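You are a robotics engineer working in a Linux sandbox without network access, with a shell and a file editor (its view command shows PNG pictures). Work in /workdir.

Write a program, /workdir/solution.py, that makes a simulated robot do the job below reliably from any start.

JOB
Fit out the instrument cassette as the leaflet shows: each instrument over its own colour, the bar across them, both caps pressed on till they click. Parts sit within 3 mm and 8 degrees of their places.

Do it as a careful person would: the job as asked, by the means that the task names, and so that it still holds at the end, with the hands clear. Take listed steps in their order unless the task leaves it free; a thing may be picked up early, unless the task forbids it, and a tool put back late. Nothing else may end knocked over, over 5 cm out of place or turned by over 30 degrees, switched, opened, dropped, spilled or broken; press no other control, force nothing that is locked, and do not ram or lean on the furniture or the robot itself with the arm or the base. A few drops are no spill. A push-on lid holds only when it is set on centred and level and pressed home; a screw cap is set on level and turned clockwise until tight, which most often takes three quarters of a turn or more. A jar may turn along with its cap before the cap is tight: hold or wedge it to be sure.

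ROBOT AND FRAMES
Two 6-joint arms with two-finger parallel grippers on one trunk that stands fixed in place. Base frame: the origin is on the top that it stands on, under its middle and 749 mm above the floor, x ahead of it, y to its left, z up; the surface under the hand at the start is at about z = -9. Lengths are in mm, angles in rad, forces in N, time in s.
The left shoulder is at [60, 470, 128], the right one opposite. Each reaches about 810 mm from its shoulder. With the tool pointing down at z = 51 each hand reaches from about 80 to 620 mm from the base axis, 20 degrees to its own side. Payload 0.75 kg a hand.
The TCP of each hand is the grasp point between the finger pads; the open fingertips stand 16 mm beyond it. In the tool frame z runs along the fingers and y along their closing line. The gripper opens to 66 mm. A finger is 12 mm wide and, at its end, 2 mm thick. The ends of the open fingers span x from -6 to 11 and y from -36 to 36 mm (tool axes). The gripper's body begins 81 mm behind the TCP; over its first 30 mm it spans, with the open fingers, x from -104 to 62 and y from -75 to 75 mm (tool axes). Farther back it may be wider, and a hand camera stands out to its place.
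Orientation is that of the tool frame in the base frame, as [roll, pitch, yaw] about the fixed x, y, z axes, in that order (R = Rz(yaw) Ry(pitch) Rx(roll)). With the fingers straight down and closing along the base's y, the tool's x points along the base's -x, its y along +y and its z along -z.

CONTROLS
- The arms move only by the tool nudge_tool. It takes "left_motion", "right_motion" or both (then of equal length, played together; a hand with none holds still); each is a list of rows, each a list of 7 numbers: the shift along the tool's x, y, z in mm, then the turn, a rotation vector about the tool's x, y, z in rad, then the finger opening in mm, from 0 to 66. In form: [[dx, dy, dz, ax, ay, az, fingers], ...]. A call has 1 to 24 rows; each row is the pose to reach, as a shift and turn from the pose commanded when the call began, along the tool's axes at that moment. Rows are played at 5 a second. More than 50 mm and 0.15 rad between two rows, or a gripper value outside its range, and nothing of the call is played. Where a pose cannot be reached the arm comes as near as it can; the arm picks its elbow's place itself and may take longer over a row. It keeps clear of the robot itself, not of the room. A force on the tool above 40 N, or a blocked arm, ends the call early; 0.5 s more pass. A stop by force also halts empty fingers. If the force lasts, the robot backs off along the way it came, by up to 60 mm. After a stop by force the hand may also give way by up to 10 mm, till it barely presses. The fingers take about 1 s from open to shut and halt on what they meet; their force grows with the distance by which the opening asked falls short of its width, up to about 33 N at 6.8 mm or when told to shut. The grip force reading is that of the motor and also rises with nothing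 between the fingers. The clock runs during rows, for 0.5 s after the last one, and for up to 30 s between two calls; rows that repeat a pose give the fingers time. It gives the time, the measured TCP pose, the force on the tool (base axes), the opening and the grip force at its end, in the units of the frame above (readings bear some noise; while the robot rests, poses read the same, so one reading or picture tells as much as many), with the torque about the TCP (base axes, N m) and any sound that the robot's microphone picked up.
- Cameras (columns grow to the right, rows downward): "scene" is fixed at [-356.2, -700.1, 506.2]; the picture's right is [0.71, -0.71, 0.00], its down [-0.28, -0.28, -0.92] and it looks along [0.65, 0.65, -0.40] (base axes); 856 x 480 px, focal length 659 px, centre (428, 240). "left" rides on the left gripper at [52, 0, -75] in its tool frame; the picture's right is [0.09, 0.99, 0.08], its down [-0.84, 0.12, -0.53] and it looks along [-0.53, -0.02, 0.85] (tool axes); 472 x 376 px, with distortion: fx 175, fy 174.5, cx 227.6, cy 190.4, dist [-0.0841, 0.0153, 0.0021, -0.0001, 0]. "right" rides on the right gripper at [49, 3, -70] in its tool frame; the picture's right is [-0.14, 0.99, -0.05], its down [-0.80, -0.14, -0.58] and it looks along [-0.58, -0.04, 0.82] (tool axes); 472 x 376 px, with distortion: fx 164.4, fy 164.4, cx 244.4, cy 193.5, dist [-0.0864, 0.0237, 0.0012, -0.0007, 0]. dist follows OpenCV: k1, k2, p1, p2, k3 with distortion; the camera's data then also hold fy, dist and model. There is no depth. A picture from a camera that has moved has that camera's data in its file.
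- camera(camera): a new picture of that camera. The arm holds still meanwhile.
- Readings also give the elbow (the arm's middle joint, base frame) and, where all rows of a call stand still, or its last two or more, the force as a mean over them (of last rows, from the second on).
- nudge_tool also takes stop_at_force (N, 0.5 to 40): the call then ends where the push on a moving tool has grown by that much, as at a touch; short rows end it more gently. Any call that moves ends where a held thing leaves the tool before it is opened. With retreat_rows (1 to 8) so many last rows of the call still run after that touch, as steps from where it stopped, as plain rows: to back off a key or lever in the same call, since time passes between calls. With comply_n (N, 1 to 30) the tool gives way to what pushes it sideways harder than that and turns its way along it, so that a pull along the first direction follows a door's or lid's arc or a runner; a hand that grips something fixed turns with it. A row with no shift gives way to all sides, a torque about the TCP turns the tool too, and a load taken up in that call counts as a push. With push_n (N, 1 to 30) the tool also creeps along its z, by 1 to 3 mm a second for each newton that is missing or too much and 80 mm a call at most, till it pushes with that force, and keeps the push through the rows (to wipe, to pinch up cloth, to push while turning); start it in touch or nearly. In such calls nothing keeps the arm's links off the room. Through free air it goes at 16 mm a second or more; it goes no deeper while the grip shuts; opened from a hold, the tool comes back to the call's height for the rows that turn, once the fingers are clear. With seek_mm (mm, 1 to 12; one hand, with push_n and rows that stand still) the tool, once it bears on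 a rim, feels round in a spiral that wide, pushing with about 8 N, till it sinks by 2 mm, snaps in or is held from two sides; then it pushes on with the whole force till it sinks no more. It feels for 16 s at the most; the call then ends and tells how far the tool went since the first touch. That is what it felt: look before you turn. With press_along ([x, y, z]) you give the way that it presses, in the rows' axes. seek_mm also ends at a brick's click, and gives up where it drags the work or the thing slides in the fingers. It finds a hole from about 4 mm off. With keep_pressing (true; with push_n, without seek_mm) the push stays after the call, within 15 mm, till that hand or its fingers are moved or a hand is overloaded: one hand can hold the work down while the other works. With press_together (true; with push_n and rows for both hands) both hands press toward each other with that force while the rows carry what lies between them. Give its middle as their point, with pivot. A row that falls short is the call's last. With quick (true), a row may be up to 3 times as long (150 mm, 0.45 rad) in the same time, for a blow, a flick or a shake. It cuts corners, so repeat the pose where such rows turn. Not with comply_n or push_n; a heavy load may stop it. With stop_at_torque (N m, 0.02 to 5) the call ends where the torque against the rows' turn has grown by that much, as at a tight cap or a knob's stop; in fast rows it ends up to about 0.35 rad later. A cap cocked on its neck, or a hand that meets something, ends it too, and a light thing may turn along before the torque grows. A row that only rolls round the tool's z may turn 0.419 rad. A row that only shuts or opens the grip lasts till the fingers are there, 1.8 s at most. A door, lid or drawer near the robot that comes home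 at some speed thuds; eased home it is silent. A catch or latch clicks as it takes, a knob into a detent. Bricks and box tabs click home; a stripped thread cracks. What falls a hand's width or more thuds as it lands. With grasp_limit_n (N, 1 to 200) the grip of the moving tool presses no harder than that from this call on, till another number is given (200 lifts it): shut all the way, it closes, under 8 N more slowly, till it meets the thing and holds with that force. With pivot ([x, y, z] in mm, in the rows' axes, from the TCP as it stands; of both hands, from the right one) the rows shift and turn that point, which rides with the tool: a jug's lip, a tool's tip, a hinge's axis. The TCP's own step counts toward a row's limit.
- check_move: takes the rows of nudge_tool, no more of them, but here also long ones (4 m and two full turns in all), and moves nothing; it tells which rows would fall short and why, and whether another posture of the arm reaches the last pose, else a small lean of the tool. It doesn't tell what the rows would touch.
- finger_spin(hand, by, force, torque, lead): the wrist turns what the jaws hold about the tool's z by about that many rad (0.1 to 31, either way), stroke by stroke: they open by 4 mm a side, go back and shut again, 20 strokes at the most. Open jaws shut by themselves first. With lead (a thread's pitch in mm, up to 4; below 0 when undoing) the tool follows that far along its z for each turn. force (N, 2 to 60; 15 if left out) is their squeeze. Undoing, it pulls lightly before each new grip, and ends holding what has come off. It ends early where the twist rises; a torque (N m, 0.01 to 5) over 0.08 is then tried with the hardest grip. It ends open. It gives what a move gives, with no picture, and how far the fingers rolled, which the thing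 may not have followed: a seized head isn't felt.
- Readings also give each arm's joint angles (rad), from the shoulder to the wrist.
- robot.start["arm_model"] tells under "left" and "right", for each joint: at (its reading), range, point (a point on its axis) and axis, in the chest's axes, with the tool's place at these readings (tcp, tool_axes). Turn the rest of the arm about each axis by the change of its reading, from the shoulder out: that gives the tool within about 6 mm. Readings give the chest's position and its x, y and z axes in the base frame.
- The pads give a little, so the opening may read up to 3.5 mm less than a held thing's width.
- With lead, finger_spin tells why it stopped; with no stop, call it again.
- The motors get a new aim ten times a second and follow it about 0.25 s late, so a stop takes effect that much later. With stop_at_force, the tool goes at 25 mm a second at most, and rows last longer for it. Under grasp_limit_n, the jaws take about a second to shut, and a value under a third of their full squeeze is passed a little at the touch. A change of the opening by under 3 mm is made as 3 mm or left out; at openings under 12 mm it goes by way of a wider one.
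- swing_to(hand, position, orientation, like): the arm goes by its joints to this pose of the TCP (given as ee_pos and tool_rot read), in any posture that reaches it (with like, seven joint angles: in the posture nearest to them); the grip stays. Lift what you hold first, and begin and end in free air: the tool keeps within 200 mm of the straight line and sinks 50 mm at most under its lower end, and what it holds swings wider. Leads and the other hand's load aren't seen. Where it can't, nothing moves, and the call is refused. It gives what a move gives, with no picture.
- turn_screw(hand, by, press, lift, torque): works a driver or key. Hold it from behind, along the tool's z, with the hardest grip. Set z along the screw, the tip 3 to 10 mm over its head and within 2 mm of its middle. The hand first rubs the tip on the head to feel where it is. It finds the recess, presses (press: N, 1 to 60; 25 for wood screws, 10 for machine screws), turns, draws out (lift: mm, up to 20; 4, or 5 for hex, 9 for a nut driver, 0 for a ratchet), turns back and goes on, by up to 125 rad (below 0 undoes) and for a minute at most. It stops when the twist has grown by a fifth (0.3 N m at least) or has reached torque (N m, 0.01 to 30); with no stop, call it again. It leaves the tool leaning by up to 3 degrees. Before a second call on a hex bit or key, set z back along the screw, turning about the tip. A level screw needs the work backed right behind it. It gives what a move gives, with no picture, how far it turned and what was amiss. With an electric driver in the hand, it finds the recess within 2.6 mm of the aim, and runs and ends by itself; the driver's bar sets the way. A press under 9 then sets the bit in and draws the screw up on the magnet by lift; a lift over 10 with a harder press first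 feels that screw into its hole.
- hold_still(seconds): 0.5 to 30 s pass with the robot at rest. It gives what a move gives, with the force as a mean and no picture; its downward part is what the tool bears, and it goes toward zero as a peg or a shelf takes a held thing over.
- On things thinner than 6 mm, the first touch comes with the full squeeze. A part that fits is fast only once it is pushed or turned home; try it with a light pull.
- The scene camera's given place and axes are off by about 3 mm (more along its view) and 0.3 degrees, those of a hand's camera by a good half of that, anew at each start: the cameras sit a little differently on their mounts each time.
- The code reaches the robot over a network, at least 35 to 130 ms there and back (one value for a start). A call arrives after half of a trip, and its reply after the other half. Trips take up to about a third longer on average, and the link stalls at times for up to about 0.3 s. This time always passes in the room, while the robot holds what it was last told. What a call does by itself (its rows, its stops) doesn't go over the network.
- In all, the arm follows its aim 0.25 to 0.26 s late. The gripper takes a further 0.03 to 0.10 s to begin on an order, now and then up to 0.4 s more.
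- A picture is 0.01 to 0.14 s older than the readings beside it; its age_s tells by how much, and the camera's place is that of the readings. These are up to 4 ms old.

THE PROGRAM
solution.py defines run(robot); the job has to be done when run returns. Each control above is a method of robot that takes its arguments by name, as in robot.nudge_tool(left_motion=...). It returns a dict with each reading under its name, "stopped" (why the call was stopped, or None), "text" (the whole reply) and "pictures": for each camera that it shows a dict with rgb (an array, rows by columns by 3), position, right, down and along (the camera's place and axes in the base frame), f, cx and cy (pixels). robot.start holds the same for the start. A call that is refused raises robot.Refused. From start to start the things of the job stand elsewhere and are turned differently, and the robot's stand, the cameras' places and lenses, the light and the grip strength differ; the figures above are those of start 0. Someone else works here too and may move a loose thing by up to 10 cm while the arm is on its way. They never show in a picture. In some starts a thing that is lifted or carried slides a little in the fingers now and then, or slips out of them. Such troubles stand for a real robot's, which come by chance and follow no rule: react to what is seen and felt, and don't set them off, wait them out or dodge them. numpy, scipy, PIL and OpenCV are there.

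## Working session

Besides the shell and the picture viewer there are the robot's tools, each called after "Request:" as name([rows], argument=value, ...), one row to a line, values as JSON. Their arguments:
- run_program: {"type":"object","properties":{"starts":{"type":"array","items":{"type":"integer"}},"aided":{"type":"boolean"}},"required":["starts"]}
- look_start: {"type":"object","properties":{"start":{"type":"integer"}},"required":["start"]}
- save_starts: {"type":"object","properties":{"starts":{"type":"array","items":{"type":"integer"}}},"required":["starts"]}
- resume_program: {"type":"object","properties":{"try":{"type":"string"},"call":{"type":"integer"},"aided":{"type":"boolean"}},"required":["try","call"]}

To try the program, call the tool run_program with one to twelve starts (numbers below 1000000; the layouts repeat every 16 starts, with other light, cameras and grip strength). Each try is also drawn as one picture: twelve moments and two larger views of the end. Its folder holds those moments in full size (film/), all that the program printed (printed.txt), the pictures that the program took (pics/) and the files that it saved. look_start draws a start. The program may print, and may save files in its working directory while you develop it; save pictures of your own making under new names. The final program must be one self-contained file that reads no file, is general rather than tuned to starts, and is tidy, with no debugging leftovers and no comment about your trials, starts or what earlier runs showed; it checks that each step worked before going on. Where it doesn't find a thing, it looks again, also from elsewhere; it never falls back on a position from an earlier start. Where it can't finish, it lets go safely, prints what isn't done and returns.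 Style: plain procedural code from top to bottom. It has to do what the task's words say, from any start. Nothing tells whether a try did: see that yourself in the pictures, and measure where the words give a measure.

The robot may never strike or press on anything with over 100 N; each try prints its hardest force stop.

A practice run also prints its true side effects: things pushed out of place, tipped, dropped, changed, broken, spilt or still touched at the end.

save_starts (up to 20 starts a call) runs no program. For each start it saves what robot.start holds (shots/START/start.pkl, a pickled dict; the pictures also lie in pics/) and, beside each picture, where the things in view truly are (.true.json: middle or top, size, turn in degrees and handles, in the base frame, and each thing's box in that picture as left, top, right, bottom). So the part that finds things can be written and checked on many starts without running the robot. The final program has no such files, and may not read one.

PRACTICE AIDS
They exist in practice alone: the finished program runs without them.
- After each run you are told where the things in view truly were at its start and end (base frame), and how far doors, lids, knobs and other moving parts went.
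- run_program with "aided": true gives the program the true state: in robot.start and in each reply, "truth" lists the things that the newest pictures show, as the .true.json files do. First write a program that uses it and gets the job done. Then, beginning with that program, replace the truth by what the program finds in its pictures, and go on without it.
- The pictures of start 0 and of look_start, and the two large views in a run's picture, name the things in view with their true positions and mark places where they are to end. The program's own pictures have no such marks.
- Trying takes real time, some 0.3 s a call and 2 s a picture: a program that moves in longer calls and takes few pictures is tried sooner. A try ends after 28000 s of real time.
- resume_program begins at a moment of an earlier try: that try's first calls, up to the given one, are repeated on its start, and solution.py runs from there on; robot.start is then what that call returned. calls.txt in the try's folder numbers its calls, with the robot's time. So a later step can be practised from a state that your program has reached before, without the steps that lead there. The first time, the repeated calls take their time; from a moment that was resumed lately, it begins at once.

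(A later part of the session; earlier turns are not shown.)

```bash
cd /workdir && cat src/00_head.py src/10_geometry.py src/20_motion.py
```

```text
"""Fit out the instrument cassette: combs, instruments, accessories, bar, caps.

The arms are soft and misread their joints, so each is first calibrated against the
perforated floor of the cassette. The hand cameras then survey the table. Every part is
measured close up, gripped, measured again in the fingers, lined up with its place,
lowered till it is seated, and checked after the fingers have let go.

Poses are 4 x 4 matrices in mm. The world is the base frame with z = 0 on the table.
The cassette's frame lies in the middle of its floor, with x toward the pockets.
"""
import collections
import functools
import itertools
import pickle, time, traceback  #DBG

import cv2
import numpy as np
from scipy.optimize import linear_sum_assignment
from scipy.spatial import ConvexHull, cKDTree
from scipy.spatial.transform import Rotation

# The robot.
SIDES = {"left": 1, "right": -1}
SHOULDER = np.array([60, 470, 128.1])
UPPER_ARM = np.array([59.5, 0, 300])
FOREARM = 300
WRIST_TO_TCP = 199.8
TCP_TO_TIP = 16
JOINT_LOW = np.array([-2.9, -1.7, 0.45, -1.4, 0.25, -3.0])
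JOINT_HIGH = np.array([2.9, 1.17, 2.95, 1.4, 2.15, 3.0])
JOINT_LAG = np.array([[-1.5, -36, -14, -2, -6, -3], [1.5, -1, 2, 2, 5, 3]]) / 1000  # going down, up
WIDE_OPEN, PICK_GAP, NARROW_GAP, RELEASE_GAP = 66, 16, 7, 8
PITCHES = (0, 0.17, -0.17, 0.33, -0.33, 0.47, -0.47, 0.6, -0.6, -0.75)  # about the closing line
LEANS = (0, 0.15, -0.15, 0.3, -0.3, 0.45, -0.45)  # along the closing line
# Sections of a finger: tool z, its span in x, its span in y beyond half the opening.
FINGER = np.array([(16, -4, 6, 0, 1.5), (0, -9, 10, 1, 8), (-20, -15, 14, 2, 16),
                   (-38, -22, 19, 3.5, 23), (-52, -26, 28, 4, 25), (-68, -22, 22, 4, 25)])
# The hand's rail, camera, bracket and wrist, as spans along the tool's x, y and z.
HAND_BODY = [((-30, 30), (-75, 75), (-105, -70)), ((30, 66), (-24, 24), (-110, -68)),
             ((-115, -30), (-24, 24), (-135, -88)), ((-42, 42), (-42, 42), (-240, -110))]
# Expected size of an arm's errors: joint zeros, camera shift and turn, base shift and tilt.
ARM_ERRORS = np.array([0.05] * 6 + [1.5, 1.5, 2.5] + [0.003] * 3 + [2, 2, 2] + [0.008] * 2)

# The cassette, at a kit scale of 1.
HOLE_PITCH = np.array([6.734, 6.863])
HOLE_COUNT = np.array([40, 23])
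FIRST_HOLE = np.array([-131.3, -75.25])
FLOOR_HEIGHT = 4
SLOTS = -104.8 + 26 * np.arange(7)
PATCH_ROW = 63.5
COMB_ROW = 32.9
POSTS = (-130.8, 77.2)
POCKETS = {"dispenser": (114.6, -55.8, 0), "bur holder": (114.6, 0, 0), "pot": (114.6, 55.9, 0)}
INSTRUMENT_SEAT, BAR_SEAT, CAP_SEAT = 9.5, 21, 34
RAIL_TOP, RIM_TOP, POST_TOP = 5, 8, 42.5

# The parts: length, width and height; the spans of their hue (degrees), saturation and
# brightness against the table; the mix of red, green and blue that sets them off.
Kind = collections.namedtuple("Kind", "size hues saturations values contrast")
HANDLE = (108, 11, 11)
KINDS = {
    "comb": Kind((184.7, 13.3, 20.3), (168, 196), (0.36, 1), (0.2, 1.5), (-2.4, 1, 1)),
    "red": Kind(HANDLE, (-1, 13), (0.56, 1), (0.5, 4), (1, -1.2, 0)),
    "orange": Kind(HANDLE, (20, 34), (0.74, 1), (0.7, 4), (1, 0, -1)),
    "yellow": Kind(HANDLE, (42, 58), (0.62, 1), (0.6, 4), (0, 1, -1)),
    "green": Kind(HANDLE, (112, 150), (0.38, 1), (0.35, 4), (-1.7, 1.5, 0)),
    "blue": Kind(HANDLE, (208, 236), (0.45, 1), (0.4, 4), (-1.2, 0, 1)),
    "purple": Kind(HANDLE, (260, 296), (0.34, 1), (0.35, 4), (0, -1.5, 1.3)),
    "bur holder": Kind((35.2, 20.5, 27.8), (-27, -10), (0.4, 1), (0.4, 4), (1.3, -1.5, 0)),
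    "bar": Kind((223, 15.3, 11.4), (-180, 180), (0, 0.15), (0.2, 0.69), (-0.8, -0.8, -0.8)),
    "black": Kind(HANDLE, (-180, 180), (0, 0.25), (0, 0.48), (-1, -1, -1)),
    "pot": Kind((28.2, 28.2, 33), (17, 33), (0.68, 1), (0.3, 4), (1, 0, -1.2)),
    "dispenser": Kind((26.5, 26.5, 31.3), (10, 65), (0.06, 0.24), (1.05, 4), (1.2, 0.6, -0.6)),
    "cap": Kind((19.4, 19.4, 15.5), (10, 65), (0.06, 0.24), (0.95, 4), (1.2, 0.6, -0.6)),
}
INSTRUMENTS = ("red", "orange", "yellow", "green", "blue", "purple", "black")
LONG = ("comb", "bar", *INSTRUMENTS)
WHITE, GREY, ROUND = ("dispenser", "cap"), ("bar", "black"), ("pot", "cap")
SHADES = np.array([(0.5, 2), (0.5, 0), (0.5, -2)])  # from red, green and blue to light and warmth
# The bends of the instruments' tips, the same at both ends. The red one has its mirror at +x.
BENT_TIP = (72, 78 - 4j)
TIPS = {"orange": (66, 78 - 5.5j), "yellow": (66, 72.5 - 4j, 78 + 3j), "green": (66, 72 + 2.7j, 77.5 - 2.7j)}
# Where a hole, a ring or the burs mark one face of a part.
MARKS = {"bar": (104, 0, 11.4), "bur holder": (0, 0, 33.5), "cap": (0, 0, 0), "dispenser": (0, 0, 31.3), "pot": (0, 0, 33)}
RACK_HEIGHT, CARRY_HEIGHT = 13.5, 62
TEETH = (-65, -39, -13, 13, 39, 65)
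SHARP_EDGE = 0.2
MAP_CELL = 2.0

ARMS = {}  # by hand: command, joints, opening, lags and errors
WORLD = {}  # robot, latest reply, kit scale, cassette, leaflet and parts
LOG = []  #DBG


def note(*items):  #DBG
    LOG.append(("note", WORLD["reply"]["time_s"], " ".join(np.array2string(np.asarray(i), precision=2, suppress_small=True, max_line_width=200) if isinstance(i, (np.ndarray, float)) else str(i) for i in items)))  #DBG


# ---------------------------------------------------------------- geometry

def pose(shift=(0, 0, 0), turn=(0, 0, 0)):
    matrix = np.eye(4)
    matrix[:3, :3] = cv2.Rodrigues(np.array(turn, float))[0]
    matrix[:3, 3] = shift
    return matrix


def inverse(matrix):
    return np.linalg.inv(matrix)


def apply(matrix, points):
    return np.asarray(points, float) @ matrix[:3, :3].T + matrix[:3, 3]


def turn_of(matrix):
    return Rotation.from_matrix(matrix[:3, :3]).as_rotvec()


def yaw_of(matrix):
    return np.arctan2(matrix[1, 0], matrix[0, 0])


def raised(matrix, height):
    return pose((0, 0, height)) @ matrix


def length(vectors):
    return np.linalg.norm(vectors, axis=-1)


def levelled(matrix):
    return pose(matrix[:3, 3], (0, 0, yaw_of(matrix)))


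def upright(matrix):
    return matrix[2, 2] > 0.9


def tips_of(tool):
    return apply(tool, (0, 0, TCP_TO_TIP))


def pointing_down(point, yaw=0.0, lean=(0, 0)):
    """A tool pose at point, its wrist leaning toward x and y by the given angles."""
    return pose(point, (-lean[1], lean[0], 0)) @ pose(turn=(0, 0, yaw)) @ np.diag([-1, 1, -1, 1])


def solve(residuals, spread, rounds=3, start=None):
    """Robust least squares for unknowns that are expected to be within spread of zero."""
    spread = np.asarray(spread, float)
    unit = np.eye(len(spread))
    x = np.zeros(len(spread)) if start is None else start / spread
    for _ in range(rounds):
        misfit = residuals(x * spread)
        slopes = np.array([residuals((x + 1e-4 * e) * spread) - misfit for e in unit]) / 1e-4
        weighted = slopes / (1 + (misfit / max(2.5, 3 * np.median(abs(misfit)))) ** 2)
        x -= np.linalg.solve(weighted @ slopes.T + unit, weighted @ misfit + x)
    return x * spread


def shoulder(hand):
    return SHOULDER * (1, SIDES[hand], 1)


def forward_kinematics(hand, q):
    return (pose(shoulder(hand), (0, 0, q[0])) @ pose(turn=(0, q[1], 0))
            @ pose(UPPER_ARM, (0, q[2], 0)) @ pose((0, 0, FOREARM), (0, 0, q[3]))
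            @ pose(turn=(0, q[4], 0)) @ pose((0, 0, WRIST_TO_TCP), (0, 0, q[5])))


def inverse_kinematics(hand, tool):
    """Joint angles for a tool pose; the elbow comes out straight where it is too far."""
    x, y, z = tool[:3, 3] - WRIST_TO_TCP * tool[:3, 2] - shoulder(hand)
    upper, crook = length(UPPER_ARM), np.arctan2(UPPER_ARM[0], UPPER_ARM[2])
    cosine = (x * x + y * y + z * z - upper ** 2 - FOREARM ** 2) / (2 * upper * FOREARM)
    bend = np.arccos(np.clip(cosine, -1, 1))
    waist = np.arctan2(y, x)
    slope = (np.arctan2(np.hypot(x, y), z)
             - np.arctan2(FOREARM * np.sin(bend), upper + FOREARM * np.cos(bend)))
    wrist = pose(turn=(0, -slope - bend, 0)) @ pose(turn=(0, 0, -waist)) @ tool
    return np.array([waist, slope - crook, bend + crook, np.arctan2(wrist[1, 2], wrist[0, 2]),
                     np.arccos(np.clip(wrist[2, 2], -1, 1)), np.arctan2(wrist[2, 1], -wrist[2, 0])])


def arm_base(hand, errors, table):
    centre = shoulder(hand)
    return pose(centre + errors[12:15] - (0, 0, table), (*errors[15:], 0)) @ pose(-centre)


def tool_pose(hand, joints=None):
    """Where the tool truly is at these joint readings, by default the present ones."""
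    arm = ARMS[hand]
    joints = arm["joints"] if joints is None else joints
    return (arm_base(hand, arm["errors"], WORLD["table"])
            @ forward_kinematics(hand, joints + arm["errors"][:6]))


def joints_for(hand, tool):
    """The joint readings at which the tool truly has this pose."""
    errors = ARMS[hand]["errors"]
    base = arm_base(hand, errors, WORLD["table"])
    return inverse_kinematics(hand, inverse(base) @ tool) - errors[:6]


def reachable(hand, tool, margin=0.06):
    joints = joints_for(hand, tool)
    return np.all(joints > JOINT_LOW + margin) and np.all(joints < JOINT_HIGH - margin)


def box(size, shift=(0, 0, 0)):
    """The corners of a box that stands on the middle of its bottom."""
    return np.array(list(itertools.product((-0.5, 0.5), (-0.5, 0.5), (0, 1)))) * size + shift


# ---------------------------------------------------------------- motion

class Setback(Exception):
    """A step went wrong in a way that a fresh attempt may put right."""


def take_readings(reply, restart=False):
    """Note a reply's joint angles. After a stop, commands go on from about the measured poses."""
    WORLD["reply"] = reply
    WORLD["clicks"] += "snap" in str(reply.get("heard"))
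    for hand, arm in ARMS.items():
        turn = Rotation.from_euler("xyz", reply[hand + "_tool_rot"]).as_rotvec()
        to_tool, mirror = inverse(pose(reply[hand + "_ee_pos"], turn)), -SIDES[hand]
        joints = np.delete(reply[hand + "_joint angles"], 2) * (mirror, 1, 1, mirror, 1, mirror)

        def misfit(x):
            miss = to_tool @ forward_kinematics(hand, joints + x)
            return np.r_[miss[:3, 3] / 0.12, turn_of(miss) / 0.0009]

        arm["joints"] = joints + solve(misfit, [0.0007] * 6, rounds=2)
        if restart:
            arm.update(command=arm["joints"], adrift=True)


def renew_command(hand):
    """Command the present pose outright, so that further moves start from a known command."""
    aim = forward_kinematics(hand, ARMS[hand]["command"])
    take_readings(WORLD["robot"].swing_to(
        hand=hand, position=aim[:3, 3].tolist(), like=WORLD["reply"][hand + "_joint angles"],
        orientation=Rotation.from_matrix(aim[:3, :3]).as_euler("xyz").tolist()))
    ARMS[hand]["adrift"] = False


def rows_for(hand, commands, opening):
    """The arguments of a call that takes a hand through these joint commands."""
    origin, rows, last = inverse(forward_kinematics(hand, ARMS[hand]["command"])), [], np.zeros(3)
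    for joints in commands:
        move = origin @ forward_kinematics(hand, joints)
        turn = turn_of(move)
        last = turn if length(turn - last) < np.pi else turn * (1 - 2 * np.pi / length(turn))
        rows.append(np.r_[move[:3, 3], last, opening].tolist())
    return {hand + "_motion": rows}


def holds(hand, width):
    """Whether the shut fingers have something this wide between them."""
    return -4.5 < WORLD["reply"][hand + "_gripper_width"] - width < 3


def drive(hand, commands, opening=None, step=45, rest=0):
    """Move through joint commands, in rows of at most step mm, then rest for some rows."""
    arm = ARMS[hand]
    arm["opening"] = arm["opening"] if opening is None else opening
    path = [arm["command"]]
    for goal in commands:
        start = path[-1]
        trace = [forward_kinematics(hand, q) for q in np.linspace(start, goal, 7)]
        pieces = [inverse(a) @ b for a, b in zip(trace, trace[1:])]
        count = 1 + int(6 * max(max(length(p[:3, 3]) / step, length(turn_of(p)) / 0.14) for p in pieces))
        path += list(np.linspace(start, goal, count + 1)[1:])
    path = path[1:] + path[-1:] * rest
    while path:
        reply = WORLD["robot"].nudge_tool(**rows_for(hand, path[:24], arm["opening"]))
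        arm["command"], path = path[:24][-1], path[24:]
        stop = reply["stopped"] or ("out of reach" in reply["text"] and "out of reach")
        take_readings(reply, restart=bool(stop))
        LOG.append(("move", hand, arm["command"], arm["joints"], {k: v for k, v in reply.items() if k != "pictures"}))  #DBG
        if reply.get("heard"): note("heard", reply["heard"])  #DBG
        if stop:
            raise Setback(f"the {hand} arm stopped: {stop}")
        if arm["load"] and not holds(hand, arm["load"]["width"]):
            raise Setback(f"the {hand} hand lost its part")


def lags(hand, q):
    """By how much each joint trails its command when it goes down and when it goes up."""
    return ARMS[hand]["lag"] * (1, 0.6 * (np.sin(q[1] + 0.2) + np.sin(q[1] + q[2])), 1, 1, 1, 1)


def follow(hand, poses, opening=None, step=45, free=True):
    """Move through true tool poses, leading each joint by what friction makes it lag.

    After a move through free air, what is still missing corrects those lags.
    """
    arm = ARMS[hand]
    joints, lead, commands = arm["joints"], arm["command"] - arm["joints"], []
    for tool in poses:
        if not reachable(hand, tool, margin=0):
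            raise Setback(f"the {hand} arm cannot reach that far")
        goal = joints_for(hand, tool)
        moving, way = abs(goal - joints) > 0.0015, (goal > joints).astype(int)
        for q in (joints, goal) if abs(goal - joints).max() > 0.02 else (goal,):
            lead = np.where(moving, lags(hand, q)[way, range(6)], lead)
            commands.append(q + lead)
        joints = goal
    drive(hand, commands, opening, step, rest=1 + int(abs(joints - arm["joints"]).max() > 0.1))
    if free and not arm["adrift"]:
        arm["lag"][way, range(6)] += 0.2 * moving * np.clip(joints - arm["joints"], -0.015, 0.015)
    LOG.append(("goal", hand, joints, poses[-1], tool_pose(hand)))  #DBG


def settle(hand, tool, tolerance):
    """Go gently to a pose, aiming off by a share of each miss; return the last miss."""
    aim = tool
    for _ in range(3):
        follow(hand, [aim], step=15, free=False)
        miss = tips_of(tool_pose(hand)) - tips_of(tool)
        if length(miss) < tolerance or miss[2] > 8:
            break
        aim = pose(-0.4 * np.clip(miss, -4, 4)) @ aim
    note("settle", _ + 1, miss)  #DBG
    return miss


def relax(hand):
    """Stop pressing on anything, without moving."""
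    joints = ARMS[hand]["joints"]
    drive(hand, [joints + lags(hand, joints).mean(0)], step=10)


def set_fingers(hand, opening):
    drive(hand, [], opening, rest=3)
```

```bash
cd /workdir && cat src/30_camera.py src/40_cassette.py src/50_obstacles.py
```

```text
# ---------------------------------------------------------------- pictures

def camera_pose(picture, errors, table):
    hand = picture["hand"]
    return (arm_base(hand, errors, table) @ forward_kinematics(hand, picture["joints"] + errors[:6])
            @ ARMS[hand]["mount"] @ pose(errors[6:9], errors[9:12]))


def stated_pose(picture):
    axes = np.column_stack([picture["right"], picture["down"], picture["along"]])
    return pose(picture["position"], turn_of(axes))


def look(hand):
    """A picture from a hand's camera, with the camera's true pose as its "view"."""
    arm = ARMS[hand]
    reply = WORLD["robot"].camera(camera=hand)
    picture = dict(reply["pictures"][hand], hand=hand, width=WORLD["reply"][hand + "_gripper_width"])
    picture["joints"] = inverse_kinematics(hand, stated_pose(picture) @ inverse(arm["mount"]))
    picture["view"] = camera_pose(picture, arm["errors"], WORLD["table"])
    picture["tool"] = tool_pose(hand, picture["joints"])
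    picture["id"] = sum(e[0] == "pic" for e in LOG)  #DBG
    LOG.append(("pic", dict(picture), reply.get("truth")))  #DBG
    picture["free"] = free_of_fingers(picture)
    picture["colour"] = balanced(picture)
    return picture


def project(picture, points):
    """Pixels of points given in the camera's frame; far outside where they are not in view."""
    depth = np.maximum(points[..., 2], 1e-3)
    x, y = points[..., 0] / depth, points[..., 1] / depth
    r2 = np.minimum(x * x + y * y, 9)
    k1, k2, p1, p2, k3 = picture["dist"]
    gain = 1 + r2 * (k1 + r2 * (k2 + r2 * k3))
    column = picture["f"] * (x * gain + 2 * p1 * x * y + p2 * (r2 + 2 * x * x)) + picture["cx"]
    row = picture["fy"] * (y * gain + p1 * (r2 + 2 * y * y) + 2 * p2 * x * y) + picture["cy"]
    return np.where(r2[..., None] < 9, np.stack([column, row], -1) - 0.5, -1e4)


def rays(picture, pixels):
    """Directions of pixels in the camera's frame, scaled to a depth of 1."""
    lens = np.array([[picture["f"], 0, picture["cx"] - 0.5],
                     [0, picture["fy"], picture["cy"] - 0.5], [0, 0, 1]])
    flat = cv2.undistortPointsIter(np.asarray(pixels, float).reshape(-1, 1, 2), lens,
                                   np.array(picture["dist"], float), None, None, (3, 30, 1e-6))
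    return np.c_[flat[:, 0], np.ones(len(flat))]


def sample(image, pixels, outside=0):
    pixels = pixels.astype(np.float32)
    return cv2.remap(image, pixels[..., 0], pixels[..., 1], cv2.INTER_CUBIC, borderValue=outside)


def log_light(picture, pixels):
    return np.log(np.maximum(sample(picture["colour"], pixels).mean(2), 0) + 0.15)


def free_of_fingers(picture):
    """An image that is 1 where the fingers leave the view free."""
    free = np.pad(np.ones(np.subtract(picture["rgb"].shape[:2], 4), np.float32), 2)
    to_camera = inverse(picture["view"]) @ picture["tool"]
    for side in (-1, 1):
        sections = [[(x, side * (picture["width"] / 2 + y), z) for x in (x0, x1) for y in (y0, y1)]
                    for z, x0, x1, y0, y1 in FINGER]
        for front, back in zip(sections, sections[1:]):
            pixels = project(picture, apply(to_camera, front + back))
            hull = cv2.convexHull(np.int32(16 * pixels[pixels[:, 0] > -1e3]))
            cv2.fillConvexPoly(free, hull, 0, shift=4)
    free[int(picture["cy"] + 0.6 * picture["fy"]):] = 0
    return cv2.erode(free, np.ones((3, 3)))


def balanced(picture):
    """The picture's colours, scaled so that the table, as this camera has seen it, is (1, 1, 1)."""
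    rgb, arm = picture["rgb"].astype(np.float32) + 1, ARMS[picture["hand"]]
    light = rgb.mean(2)
    tints = rgb / light[..., None]
    table = apply(inverse(picture["view"]), np.dstack(np.meshgrid(range(100, 470, 15), range(-450, 550, 15), 0)))
    pixels = project(picture, table)
    seen = (sample(picture["free"], pixels) > 0.9) & (length(table) < 2 * picture["view"][2, 3])
    arm["tints"] = np.vstack([arm["tints"], sample(tints, pixels)[seen]])[:20000]
    tint = np.median(arm["tints"], axis=0)
    lit = (picture["free"] > 0) & (light > 0.6 * np.percentile(light[picture["free"] > 0], 80))
    bare = lit & (length(tints - tint) < 0.08)
    return rgb / np.float32(tint * np.median(light[bare if bare.any() else lit]))


# ---------------------------------------------------------------- the cassette

def find_holes(picture, view):
    """Small dark round spots, as points on the cassette's floor seen from view in its frame."""
    reach = np.arange(-170, 170, 0.5)
    xs, ys = view[0, 3] + 60 * view[0, 2] + reach, view[1, 3] + 60 * view[1, 2] + reach
    floor = np.dstack(np.meshgrid(xs, ys, 0))
    grey = np.log(picture["rgb"].mean(2, dtype=np.float32) + 8)
    flat = sample(grey, project(picture, apply(inverse(view), floor)))
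    spots = cv2.GaussianBlur(flat, (0, 0), 3.6) - cv2.GaussianBlur(flat, (0, 0), 1.8)
    peaks = (spots == cv2.dilate(spots, np.ones((7, 7)))) & (spots > 0.015) & (flat > 3)
    j, i = np.add(np.nonzero(peaks[1:-1, 1:-1]), 1)
    xx = spots[j, i + 1] + spots[j, i - 1] - 2 * spots[j, i] - 1e-9
    yy = spots[j + 1, i] + spots[j - 1, i] - 2 * spots[j, i] - 1e-9
    xy = (spots[j + 1, i + 1] + spots[j - 1, i - 1] - spots[j + 1, i - 1] - spots[j - 1, i + 1]) / 4
    holes = np.c_[xs[i] - (spots[j, i + 1] - spots[j, i - 1]) / (4 * xx),
                  ys[j] - (spots[j + 1, i] - spots[j - 1, i]) / (4 * yy)]
    return holes[xx * yy - xy ** 2 > 0.22 * (xx + yy) ** 2]


def hole_kinds(cells):
    """For cells of the grid: 1 where a hole lies open, -1 where none shows, else 0."""
    x, y = np.moveaxis(FIRST_HOLE + cells * HOLE_PITCH, -1, 0)
    y, by_slots = abs(y), abs(x - SLOTS[3]) < 95
    covered = (abs(y - 41) < 3) | ((y > 51) & (abs((x - SLOTS[0] + 13) % 26 - 13) < 9))
    outside = np.any((cells < 0) | (cells >= HOLE_COUNT), axis=-1)
    none = outside | (by_slots & covered) | ((x > 92) & (abs(y - 14) < 3))
    return np.where(none, -1, ~(by_slots & (y > 44)))


def count_off(picture, view, cells):
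    """The whole number of cells by which a grid fit is off, going by holes and colour patches."""
    scale = WORLD["scale"]
    shifts = np.array(list(itertools.product(range(-30, 31), range(-22, 23))))
    surprise = length((view - inverse(WORLD["cassette"]) @ picture["view"])[:2, 3] + shifts * HOLE_PITCH * scale)
    doubt = (hole_kinds(cells + shifts[:, None]) < 0).sum(1) + 3.5 * np.log(0.5 + np.minimum(surprise, 25))
    likely = np.argsort(doubt)[:60]
    edges = np.array([(1, -0.5), (1, 0.5), (-1, -0.5), (-1, 0.5), (-0.5, 1), (0.5, 1), (-0.5, -1), (0.5, -1)])
    middles = np.array(list(itertools.product(SLOTS, (-PATCH_ROW, PATCH_ROW))))
    light = []
    for margin in (-2.5, 2.5):
        spots = (middles[:, None] + edges * np.add((10.5, 15.5), margin)).reshape(-1, 2)
        spots = np.pad(spots - shifts[likely, None] * HOLE_PITCH, ((0, 0), (0, 0), (0, 1))) * scale
        light.append(sample(picture["rgb"].min(2), project(picture, apply(inverse(view), spots))))
    doubt = doubt[likely] - 0.5 * (light[1] > 1.3 * light[0] + 8).sum(1)
    picture["votes"] = shifts[likely[doubt.argmin()]], np.sort(doubt)[:2].round(), len(cells)  #DBG
    return shifts[likely[doubt.argmin()]]


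def locate_cassette(picture, rough=False):
    """The camera's pose in the cassette's frame, from the grid of holes in its floor, or None.

    Unless rough, the camera's height and tilt are trusted and few holes suffice.
    """
    pitch, first = HOLE_PITCH * WORLD["scale"], FIRST_HOLE * WORLD["scale"]
    view = inverse(WORLD["cassette"]) @ picture["view"]
    holes = find_holes(picture, view)
    holes = holes[np.all(abs(holes) < (np.inf if rough else 8 - first), axis=1)]
    if len(holes) < 20:
        return None
    sight = apply(inverse(view), np.c_[holes, np.zeros(len(holes))])
    sight /= sight[:, 2:]
    crowd = cKDTree(holes).query_ball_point(holes, 15, return_length=True)
    seed = holes[np.argmax(np.minimum(crowd, 12) - length(holes - view[:2, 3]) / 40)]
    distance = length(holes - seed)

    # Turn, size and phase of the grid around the seed.
    radius = 20 if rough else 70
    near = (holes - seed)[distance < radius] @ (1, 1j)
    zooms = np.arange(0.8, 1.25, 0.02) if rough else [1]
    tries = np.outer(zooms, np.exp(1j * np.arange(-0.75, 0.75, 0.4 / radius))).ravel()
    turned = np.outer(tries, near)
    waves = np.exp(2j * np.pi * np.dstack([turned.real, turned.imag]) / pitch).mean(1)
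    best = abs(waves).sum(1).argmax()
    onto = first + pitch * np.round((seed - first) / pitch) - pitch * np.angle(waves[best]) / (2 * np.pi)
    view = pose((*-seed, 0)) @ view
    view[:3, 3] *= abs(tries[best])
    view = pose((*onto, 0), (0, 0, np.angle(tries[best]))) @ view

    # Fit the pose to ever more holes, then count off which holes they are.
    spread = [9, 9, 30, 0.1, 0.1, 0.1] if rough else [3, 3, 0.3, 0.001, 0.001, 0.03]
    for limit in (20, 30, 45, 70, 110, 400, None) if rough else (70, 400, None):
        down = sight @ view[:3, :3].T
        cells = (view[:2, 3] - down[:, :2] * view[2, 3] / down[:, 2:] - first) / pitch
        on_grid = length(cells - cells.round()) < (0.2 if limit else 0.1)
        cells = cells.round()
        if limit:
            on_grid &= distance < limit
        else:
            shift = count_off(picture, view, cells[on_grid])
            view, cells = pose((*shift * pitch, 0)) @ view, cells + shift
            on_grid &= hole_kinds(cells) > 0
        if on_grid.sum() < (6 if limit else 80 if rough else 20):
            return None
        grid = np.c_[first + pitch * cells[on_grid], np.zeros(on_grid.sum())] - view[:3, 3]

        def misfit(x):
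            seen = apply(inverse(pose(x[:3], x[3:])), grid) @ view[:3, :3]
            return (seen[:, :2] / seen[:, 2:] - sight[on_grid, :2]).ravel() * picture["f"] / 0.1

        x = solve(misfit, spread, rounds=2 if limit else 4)
        view = pose(view[:3, 3] + x[:3], x[3:]) @ pose(-view[:3, 3]) @ view
    picture["fit"] = [on_grid.sum()]  #DBG
    return view


def fit_errors(pictures):
    """Explain the cassette's pose in all these pictures; return each picture's misfit."""
    cassette, count = WORLD["cassette"], len(ARM_ERRORS)

    def unpack(x):
        errors = dict(zip(SIDES, x[5:].reshape(2, count)))
        return cassette @ pose((x[0], x[1], 0), (0, 0, x[2])), x[3], 1 + x[4], errors

    def misfit(x):
        place, table, scale, errors = unpack(x)
        rows = []
        for picture in pictures:
            view = inverse(place) @ camera_pose(picture, errors[picture["hand"]], table)
            turn = view[:3, :3] @ picture["located"][:3, :3].T
            rows += [(view[:3, 3] - picture["located"][:3, 3] * scale) / 0.2,
                     turn[(2, 0, 1), (1, 2, 0)] / 0.0007]
        return np.ravel(rows)

    start = np.r_[0, 0, 0, WORLD["table"], WORLD["scale"] - 1, ARMS["left"]["errors"], ARMS["right"]["errors"]]
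    x = solve(misfit, np.r_[300, 300, 1, 15, 0.04, ARM_ERRORS, ARM_ERRORS], 4, start)
    WORLD["cassette"], WORLD["table"], WORLD["scale"], errors = unpack(x)
    for hand in SIDES:
        ARMS[hand]["errors"] = errors[hand]
    return abs(misfit(x)).reshape(-1, 6).max(1)


def drawn_in(hand, tool, margin=0.12):
    """The pose, moved toward the shoulder as far as is needed to reach it."""
    toward = (shoulder(hand) - tool[:3, 3]) * (1, 1, 0)
    for share in np.arange(0, 0.6, 0.02):
        if reachable(hand, pose(toward * share) @ tool, margin):
            break
    return pose(toward * share) @ tool


def sight_cassette(hand, tool, pictures):
    """Look at the cassette from a tool pose and improve the calibration with what is seen."""
    follow(hand, [drawn_in(hand, tool)])
    picture = look(hand)
    view = locate_cassette(picture, rough=True)
    if view is None:
        note("no cassette", picture["id"])  #DBG
        return False
    view[:3, 3] /= WORLD["scale"]
    pictures.append(dict(picture, located=view))
    m = fit_errors(pictures)
    note("cal", picture["id"], picture["votes"], picture["fit"][0], m.max(), m[-1], WORLD["scale"], WORLD["table"])  #DBG
    return True


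def calibrate():
    """Find the cassette and, from views of it all round, the errors of both arms."""
    # Aim along and across the cassette, lean ahead and to the hand's side, yaw, distance.
    views = [(60, 0, 0, 0.1, 0, 100), (70, -30, -0.45, 0, 1.5, 90), (10, 0, -0.25, 0.5, 3.1, 110),
             (90, -40, 0.2, 0.1, 3.1, 85), (90, -30, -0.1, -0.3, 1.5, 85),
             (40, 20, -0.4, 0.3, 0, 85), (-30, 0, -0.2, 0.55, -1.5, 130), (90, 10, 0, 0, -1.5, 80)]
    pictures = []
    for hand, side in SIDES.items():
        for x, y in ((300, 80), (300, 200), (300, -40), (200, 120), (390, 120)):
            if sight_cassette(hand, pointing_down((x, y * side + 50 * (side < 0), 120)), pictures):
                break
        else:
            raise RuntimeError("the cassette was not found")
        for along, across, ahead, aside, yaw, distance in views:
            aim = apply(WORLD["cassette"], (-along * side, across, 0))
            tool = pointing_down(aim, -yaw * side, (ahead, aside * side)) @ pose((-15, 0, -distance))
            sight_cassette(hand, tool, pictures)
        follow(hand, [drawn_in(hand, raised(tool_pose(hand), 70))])
        park(hand)
    misfits = fit_errors(pictures)
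    note("misfits", misfits, WORLD["cassette"][:3, 3], np.degrees(yaw_of(WORLD["cassette"])))  #DBG
    for h in SIDES: note(h, ARMS[h]["errors"] * np.where(ARM_ERRORS < 1, 1000, 1))  #DBG
    LOG.append(("cal", [(p["id"], p["located"]) for p in pictures], {k: v for k, v in WORLD.items() if k not in ("robot", "reply")}, {h: dict(a) for h, a in ARMS.items()}))  #DBG
    return pictures


def slot_colours(pictures):
    """The instruments in the order of the colour patches that these pictures of the cassette show."""
    patches = np.array([[(x, y, 0) for x in SLOTS] for y in (-PATCH_ROW, PATCH_ROW)])
    colours = []
    for picture in pictures:
        pixels = project(picture, apply(inverse(picture["located"]), patches))
        colours.append(np.where(sample(picture["free"], pixels)[..., None] > 0.9, sample(picture["colour"], pixels), np.nan))
    colours = np.nanmedian(np.vstack(colours), axis=0, keepdims=True)
    hue, saturation, value = cv2.cvtColor(colours, cv2.COLOR_RGB2HSV)[0].T
    note("patches", hue, saturation, value)  #DBG
    match = [(kind != "black") * saturation * value ** 0.5 * np.cos(np.radians(hue - np.mean(KINDS[kind].hues)))
             for kind in INSTRUMENTS]
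    return [INSTRUMENTS[i] for i in linear_sum_assignment(np.transpose(match), maximize=True)[1]]


# ---------------------------------------------------------------- obstacles

def stereo_points(first, second):
    """World points of the corners that two pictures from nearby places share."""
    greys = [cv2.cvtColor(picture["rgb"], cv2.COLOR_RGB2GRAY) for picture in (first, second)]
    corners = cv2.goodFeaturesToTrack(greys[0], 900, 0.01, 4)
    if corners is None:
        return np.zeros((0, 3))
    origin, ray = first["view"][:3, 3], rays(first, corners) @ first["view"][:3, :3].T
    guess = project(second, apply(inverse(second["view"]), origin + 330 * ray)).astype(np.float32)
    tracked, found, _ = cv2.calcOpticalFlowPyrLK(*greys, corners, guess[:, None].copy(), winSize=(11, 11),
                                                 maxLevel=2, flags=cv2.OPTFLOW_USE_INITIAL_FLOW)
    other = rays(second, tracked) @ second["view"][:3, :3].T
    across = np.cross(ray, other)
    depth = (np.cross(second["view"][:3, 3] - origin, other) * across).sum(1) / (length(across) ** 2 + 1e-12)
    points = origin + ray * depth[:, None]
    miss = length(project(second, apply(inverse(second["view"]), points)) - tracked[:, 0])
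    return points[(found[:, 0] > 0) & (miss < 0.6) & (depth > 140) & (depth < 600)]


def find_leaflets(points):
    """The leaning sheets among these points, each as the corners of a wedge that holds it."""
    points = points[(points[:, 2] > 45) & (points[:, 2] < 330) & (points[:, 0] > 380)]
    chance, wedges = np.random.default_rng(0), []
    while len(points) >= 25:
        terms, sheet = np.c_[np.ones(len(points)), points[:, 1:]], np.zeros(len(points), bool)
        for _ in range(400):
            three = chance.choice(len(points), 3, replace=False)
            plane = np.linalg.lstsq(terms[three], points[three, 0], rcond=None)[0]
            on = abs(terms @ plane - points[:, 0]) < 10
            ys = np.sort(points[on, 1])
            gaps = ys[:-1][np.diff(ys) > 70] + 1
            on &= np.searchsorted(gaps, points[:, 1]) == np.searchsorted(gaps, points[three[0], 1])
            if abs(plane[1]) < 0.8 and -0.1 < plane[2] < 1 and on.sum() > sheet.sum():
                sheet = on
        if sheet.sum() < 25:
            break
        plane = np.linalg.lstsq(terms[sheet], points[sheet, 0], rcond=None)[0]
        ends = points[sheet, 1].min() - 25, points[sheet, 1].max() + 25
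        wedges.append([(plane @ (1, y, z) + back, y, z) for y in ends for z in (0, 300) for back in (0, 300)])
        note("leaflet", sheet.sum(), len(points), plane, np.array(ends), points[sheet, 2].max())  #DBG
        points = points[(points[:, 1] < ends[0]) | (points[:, 1] > ends[1])]
    return wedges


def look_ahead(hand):
    """Stereo points of what stands behind the work area on this hand's side."""
    side, pictures = SIDES[hand], []
    for y in (-25, -55):
        follow(hand, [pointing_down((360, y + 210 * side, 190), lean=(-1.05, 0))])
        pictures.append(look(hand))
    park(hand)
    return stereo_points(*pictures)


def table_edge(pictures):
    """A frame on the table's left edge, from the sharpest long line in these pictures."""
    best = 0, pose()
    for yaw in np.arange(-0.2, 0.2, 0.008):
        frame, ys = pose((300, 0, 0), (0, 0, yaw)), np.arange(520, 800, MAP_CELL)
        grid, steps, total = apply(frame, np.dstack(np.meshgrid(range(-300, 260, 8), ys, 0))), 0, 1e-3
        for colours, weights in overhead_views(pictures, grid):
            shades = np.log(np.maximum(colours, 0) + 0.2) @ SHADES
            weights = weights[3:] * (weights[:-3] > 0) * np.any(grid[:-3, :, :2] > (185, 590), axis=2)
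            steps += (np.clip(shades[3:] - shades[:-3], -0.1, 0.1) * weights[..., None]).sum(1)
            total += weights.sum(1)
        strength = length(steps) / (total + 0.3 * total.max())
        best = max(best, (strength.max(), frame @ pose((0, ys[strength.argmax()] + 3, 0))), key=lambda b: b[0])
    note("edge", best[0], best[1][:2, 3], yaw_of(best[1]))  #DBG
    return best[1]


def find_walls(pictures):
    """The walls to the left and ahead, as corners of boxes. They stand clear of the table and all on it."""
    edge = table_edge(pictures)
    inside = [apply(inverse(edge), part["place"][:3, 3]) + 63 for part in WORLD["parts"]]
    inside += [apply(inverse(edge), corner) - (17, 60, 0) for wedge in WORLD["leaflets"] for corner in wedge[2::4]]
    x, y, _ = np.max(inside + [(200, 14, 0)], axis=0)
    return [apply(edge, box((2000, 2000, 2000), shift)) for shift in ((0, y + 1000, -500), (x + 1000, -500, -500))]


def fixtures():
    """The walls, the leaflets, the robot's pole and the bases of its arms, each as corners of a hull."""
    ring = np.exp(2j * np.pi * (np.arange(8) + 0.5) / 8)
    columns = [(0, 62, 150), (0, 35, 700)]
    columns += [(complex(*shoulder(hand)[:2]), *size) for hand in SIDES for size in ((106, 20), (72, 190))]
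    columns = [[(c.real, c.imag, z) for c in centre + radius * ring for z in (0, top)] for centre, radius, top in columns]
    return WORLD["walls"] + WORLD["leaflets"] + columns


def rack_rails(parts):
    """The two rails on which the instruments lie side by side, each as corners of a box."""
    places = [part["place"] for part in parts if part["kind"] in INSTRUMENTS]
    if len(places) < 3:
        return []
    middles = np.array([place[:3, 3] for place in places])
    rack = min(places, key=lambda place: abs(apply(inverse(place), middles)[:, 0]).sum())
    across = apply(inverse(rack), middles)[:, 1]
    size, middle = (14, np.ptp(across) + 40, 9.5), (across.min() + across.max()) / 2
    return [apply(rack, box(size, (x * WORLD["scale"], middle, 0))) for x in (-40, 40)]


def cassette_box(size, shift=(0, 0, -FLOOR_HEIGHT)):
    return apply(WORLD["cassette"], box(size, shift) * WORLD["scale"])


def occupied(but=None):
    """The hulls of the fixtures, the cassette and the known parts."""
    parts = [extent(part["kind"], part["place"], 3) for part in WORLD["parts"] if part is not but]
    return fixtures() + [cassette_box((296, 186, 23))] + parts


def note_obstacles(but=None):
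    """Note the faces of all that the hand must miss, and how much extra room each one needs."""
    hulls = [extent(part["kind"], part["place"]) for part in WORLD["parts"] if part is not but]
    hulls += WORLD["rails"]
    hulls += [cassette_box(size, (x, 0, 0)) for x in POSTS for size in ((12, 12, BAR_SEAT), (8, 8, POST_TOP))]
    hulls += [cassette_box((5, 179, 23), (141.5 * side, 0, 0)) for side in (-1, 1)]
    hulls += [cassette_box((288, 5, 23), (0, 87 * side, 0)) for side in (-1, 1)]
    WORLD["obstacles"] = [(ConvexHull(hull), room) for group, room in ((hulls, 0), (fixtures(), 7)) for hull in group]


@functools.lru_cache(maxsize=None)
def hand_points(opening):
    """Points on the fingers and on the body of the hand, in its tool frame."""
    fingers = []
    for z in (*range(16, -30, -5), -38, -52, -68):
        x0, x1, y0, y1 = (np.interp(-z, -FINGER[:, 0], column) for column in FINGER.T[1:])
        fingers += [(x, side * (opening / 2 + y), z)
                    for side in (-1, 1) for x in (x0, 0, x1) for y in (y0, y1)]
    body = [point for spans in HAND_BODY
            for point in itertools.product(*(np.linspace(a, b, 2 + (b - a) // 45) for a, b in spans))]
    return np.array(fingers), np.array(body)


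def clearance(hand, tool, opening, load=()):
    """The room, up to 15 mm, that is left round the hand and the points of a load in it."""
    fingers, body = (apply(tool, points) for points in hand_points(round(opening)))
    waist, lift = joints_for(hand, tool)[:2]
    elbow = apply(pose(shoulder(hand), (0, 0, waist)) @ pose(turn=(0, lift, 0)), [(-22, -30, 320), (-22, 30, 320)])
    points = np.vstack([fingers, body, elbow, apply(tool, np.reshape(load, (-1, 3)))])
    room = min(15, body[:, 2].min() - 20)
    WORLD["tight"] = "wall/table"  #DBG
    low, high = points.min(0) - 25, points.max(0) + 25
    for hull, extra in WORLD["obstacles"]:
        if np.all(hull.min_bound < high) and np.all(hull.max_bound > low):
            if (points @ hull.equations[:, :3].T + hull.equations[:, 3]).max(1).min() - extra < room: WORLD["tight"] = str(np.r_[hull.min_bound, hull.max_bound].astype(int)) + str((points @ hull.equations[:, :3].T + hull.equations[:, 3]).max(1).argmin()) + "/%d/%d" % (len(fingers), len(fingers) + len(body))  #DBG
            room = min(room, (points @ hull.equations[:, :3].T + hull.equations[:, 3]).max(1).min() - extra)
    return room


def keel(kind):
    """Points along the middle of a part's underside, from end to end."""
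    return np.outer(np.linspace(-0.5, 0.5, 12), size_of(kind) * (1, 0, 0))


def travel(hand, goal, opening=None):
    """Go from a pose clear of the table to another, by the plainest way that is free."""
    if ARMS[hand]["adrift"]:
        renew_command(hand)
    start, width = tool_pose(hand), WORLD["reply"][hand + "_gripper_width"]
    load, routes = ARMS[hand]["load"], []
    load = apply(load["held"], keel(load["part"]["kind"])) if load else ()
    for height in (0, 110, 160):
        ends = [drawn_in(hand, raised(end, max(height - end[2, 3], 0))) for end in (start, goal)]
        middle = (ends[0][:3, 3] + ends[1][:3, 3]) / 2
        detours = [[drawn_in(hand, pose((x, min(middle[1], 380), middle[2]) - end[:3, 3]) @ end) for end in ends] for x in (330, 250)]
        routes += [ends[:1] + detour + ends[1:] if height else detour for detour in [[]] + detours]
    rooms = []
    for route in routes:
        knots = [joints_for(hand, tool) for tool in (start, *route, goal)]
        steps = [q for a, b in zip(knots, knots[1:]) for q in np.linspace(a, b, 2 + int(length((a - b) * (9, 9, 9, 4, 4, 3))))]
        room = [clearance(hand, tool_pose(hand, q), max(width, opening or 0), load) for q in steps]
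        rooms.append(min(room) if all(reachable(hand, tool, 0.02) for tool in route) else min(room) - 30)
        if rooms[-1] > min(8, room[0] - 2, room[-1] - 2):
            break
    if len(rooms) > 1 or rooms[0] < 8: note("travel", np.array(rooms))  #DBG
    if max(rooms) < 0: clearance(hand, tool_pose(hand, steps[np.argmin(room)]), max(width, opening or 0), load); note("tight", np.argmin(room), len(room), np.array(room)[[0, -1]], WORLD["tight"], start[:3, 3], goal[:3, 3])  #DBG
    if max(rooms) < min(-20, room[0] - 2):
        raise Setback(f"the {hand} arm has no free way")
    follow(hand, routes[np.argmax(rooms)] + [goal], opening)


def park(hand):
    """Take a hand that is clear of the table to its own side."""
    travel(hand, pointing_down((320, 370 * SIDES[hand], 210)), WIDE_OPEN)
    renew_command(hand)


def take_turn(hand):
    """Get the other hand out of the way."""
    if WORLD["working"] != hand:
        park(WORLD["working"])
    WORLD["working"] = hand
```

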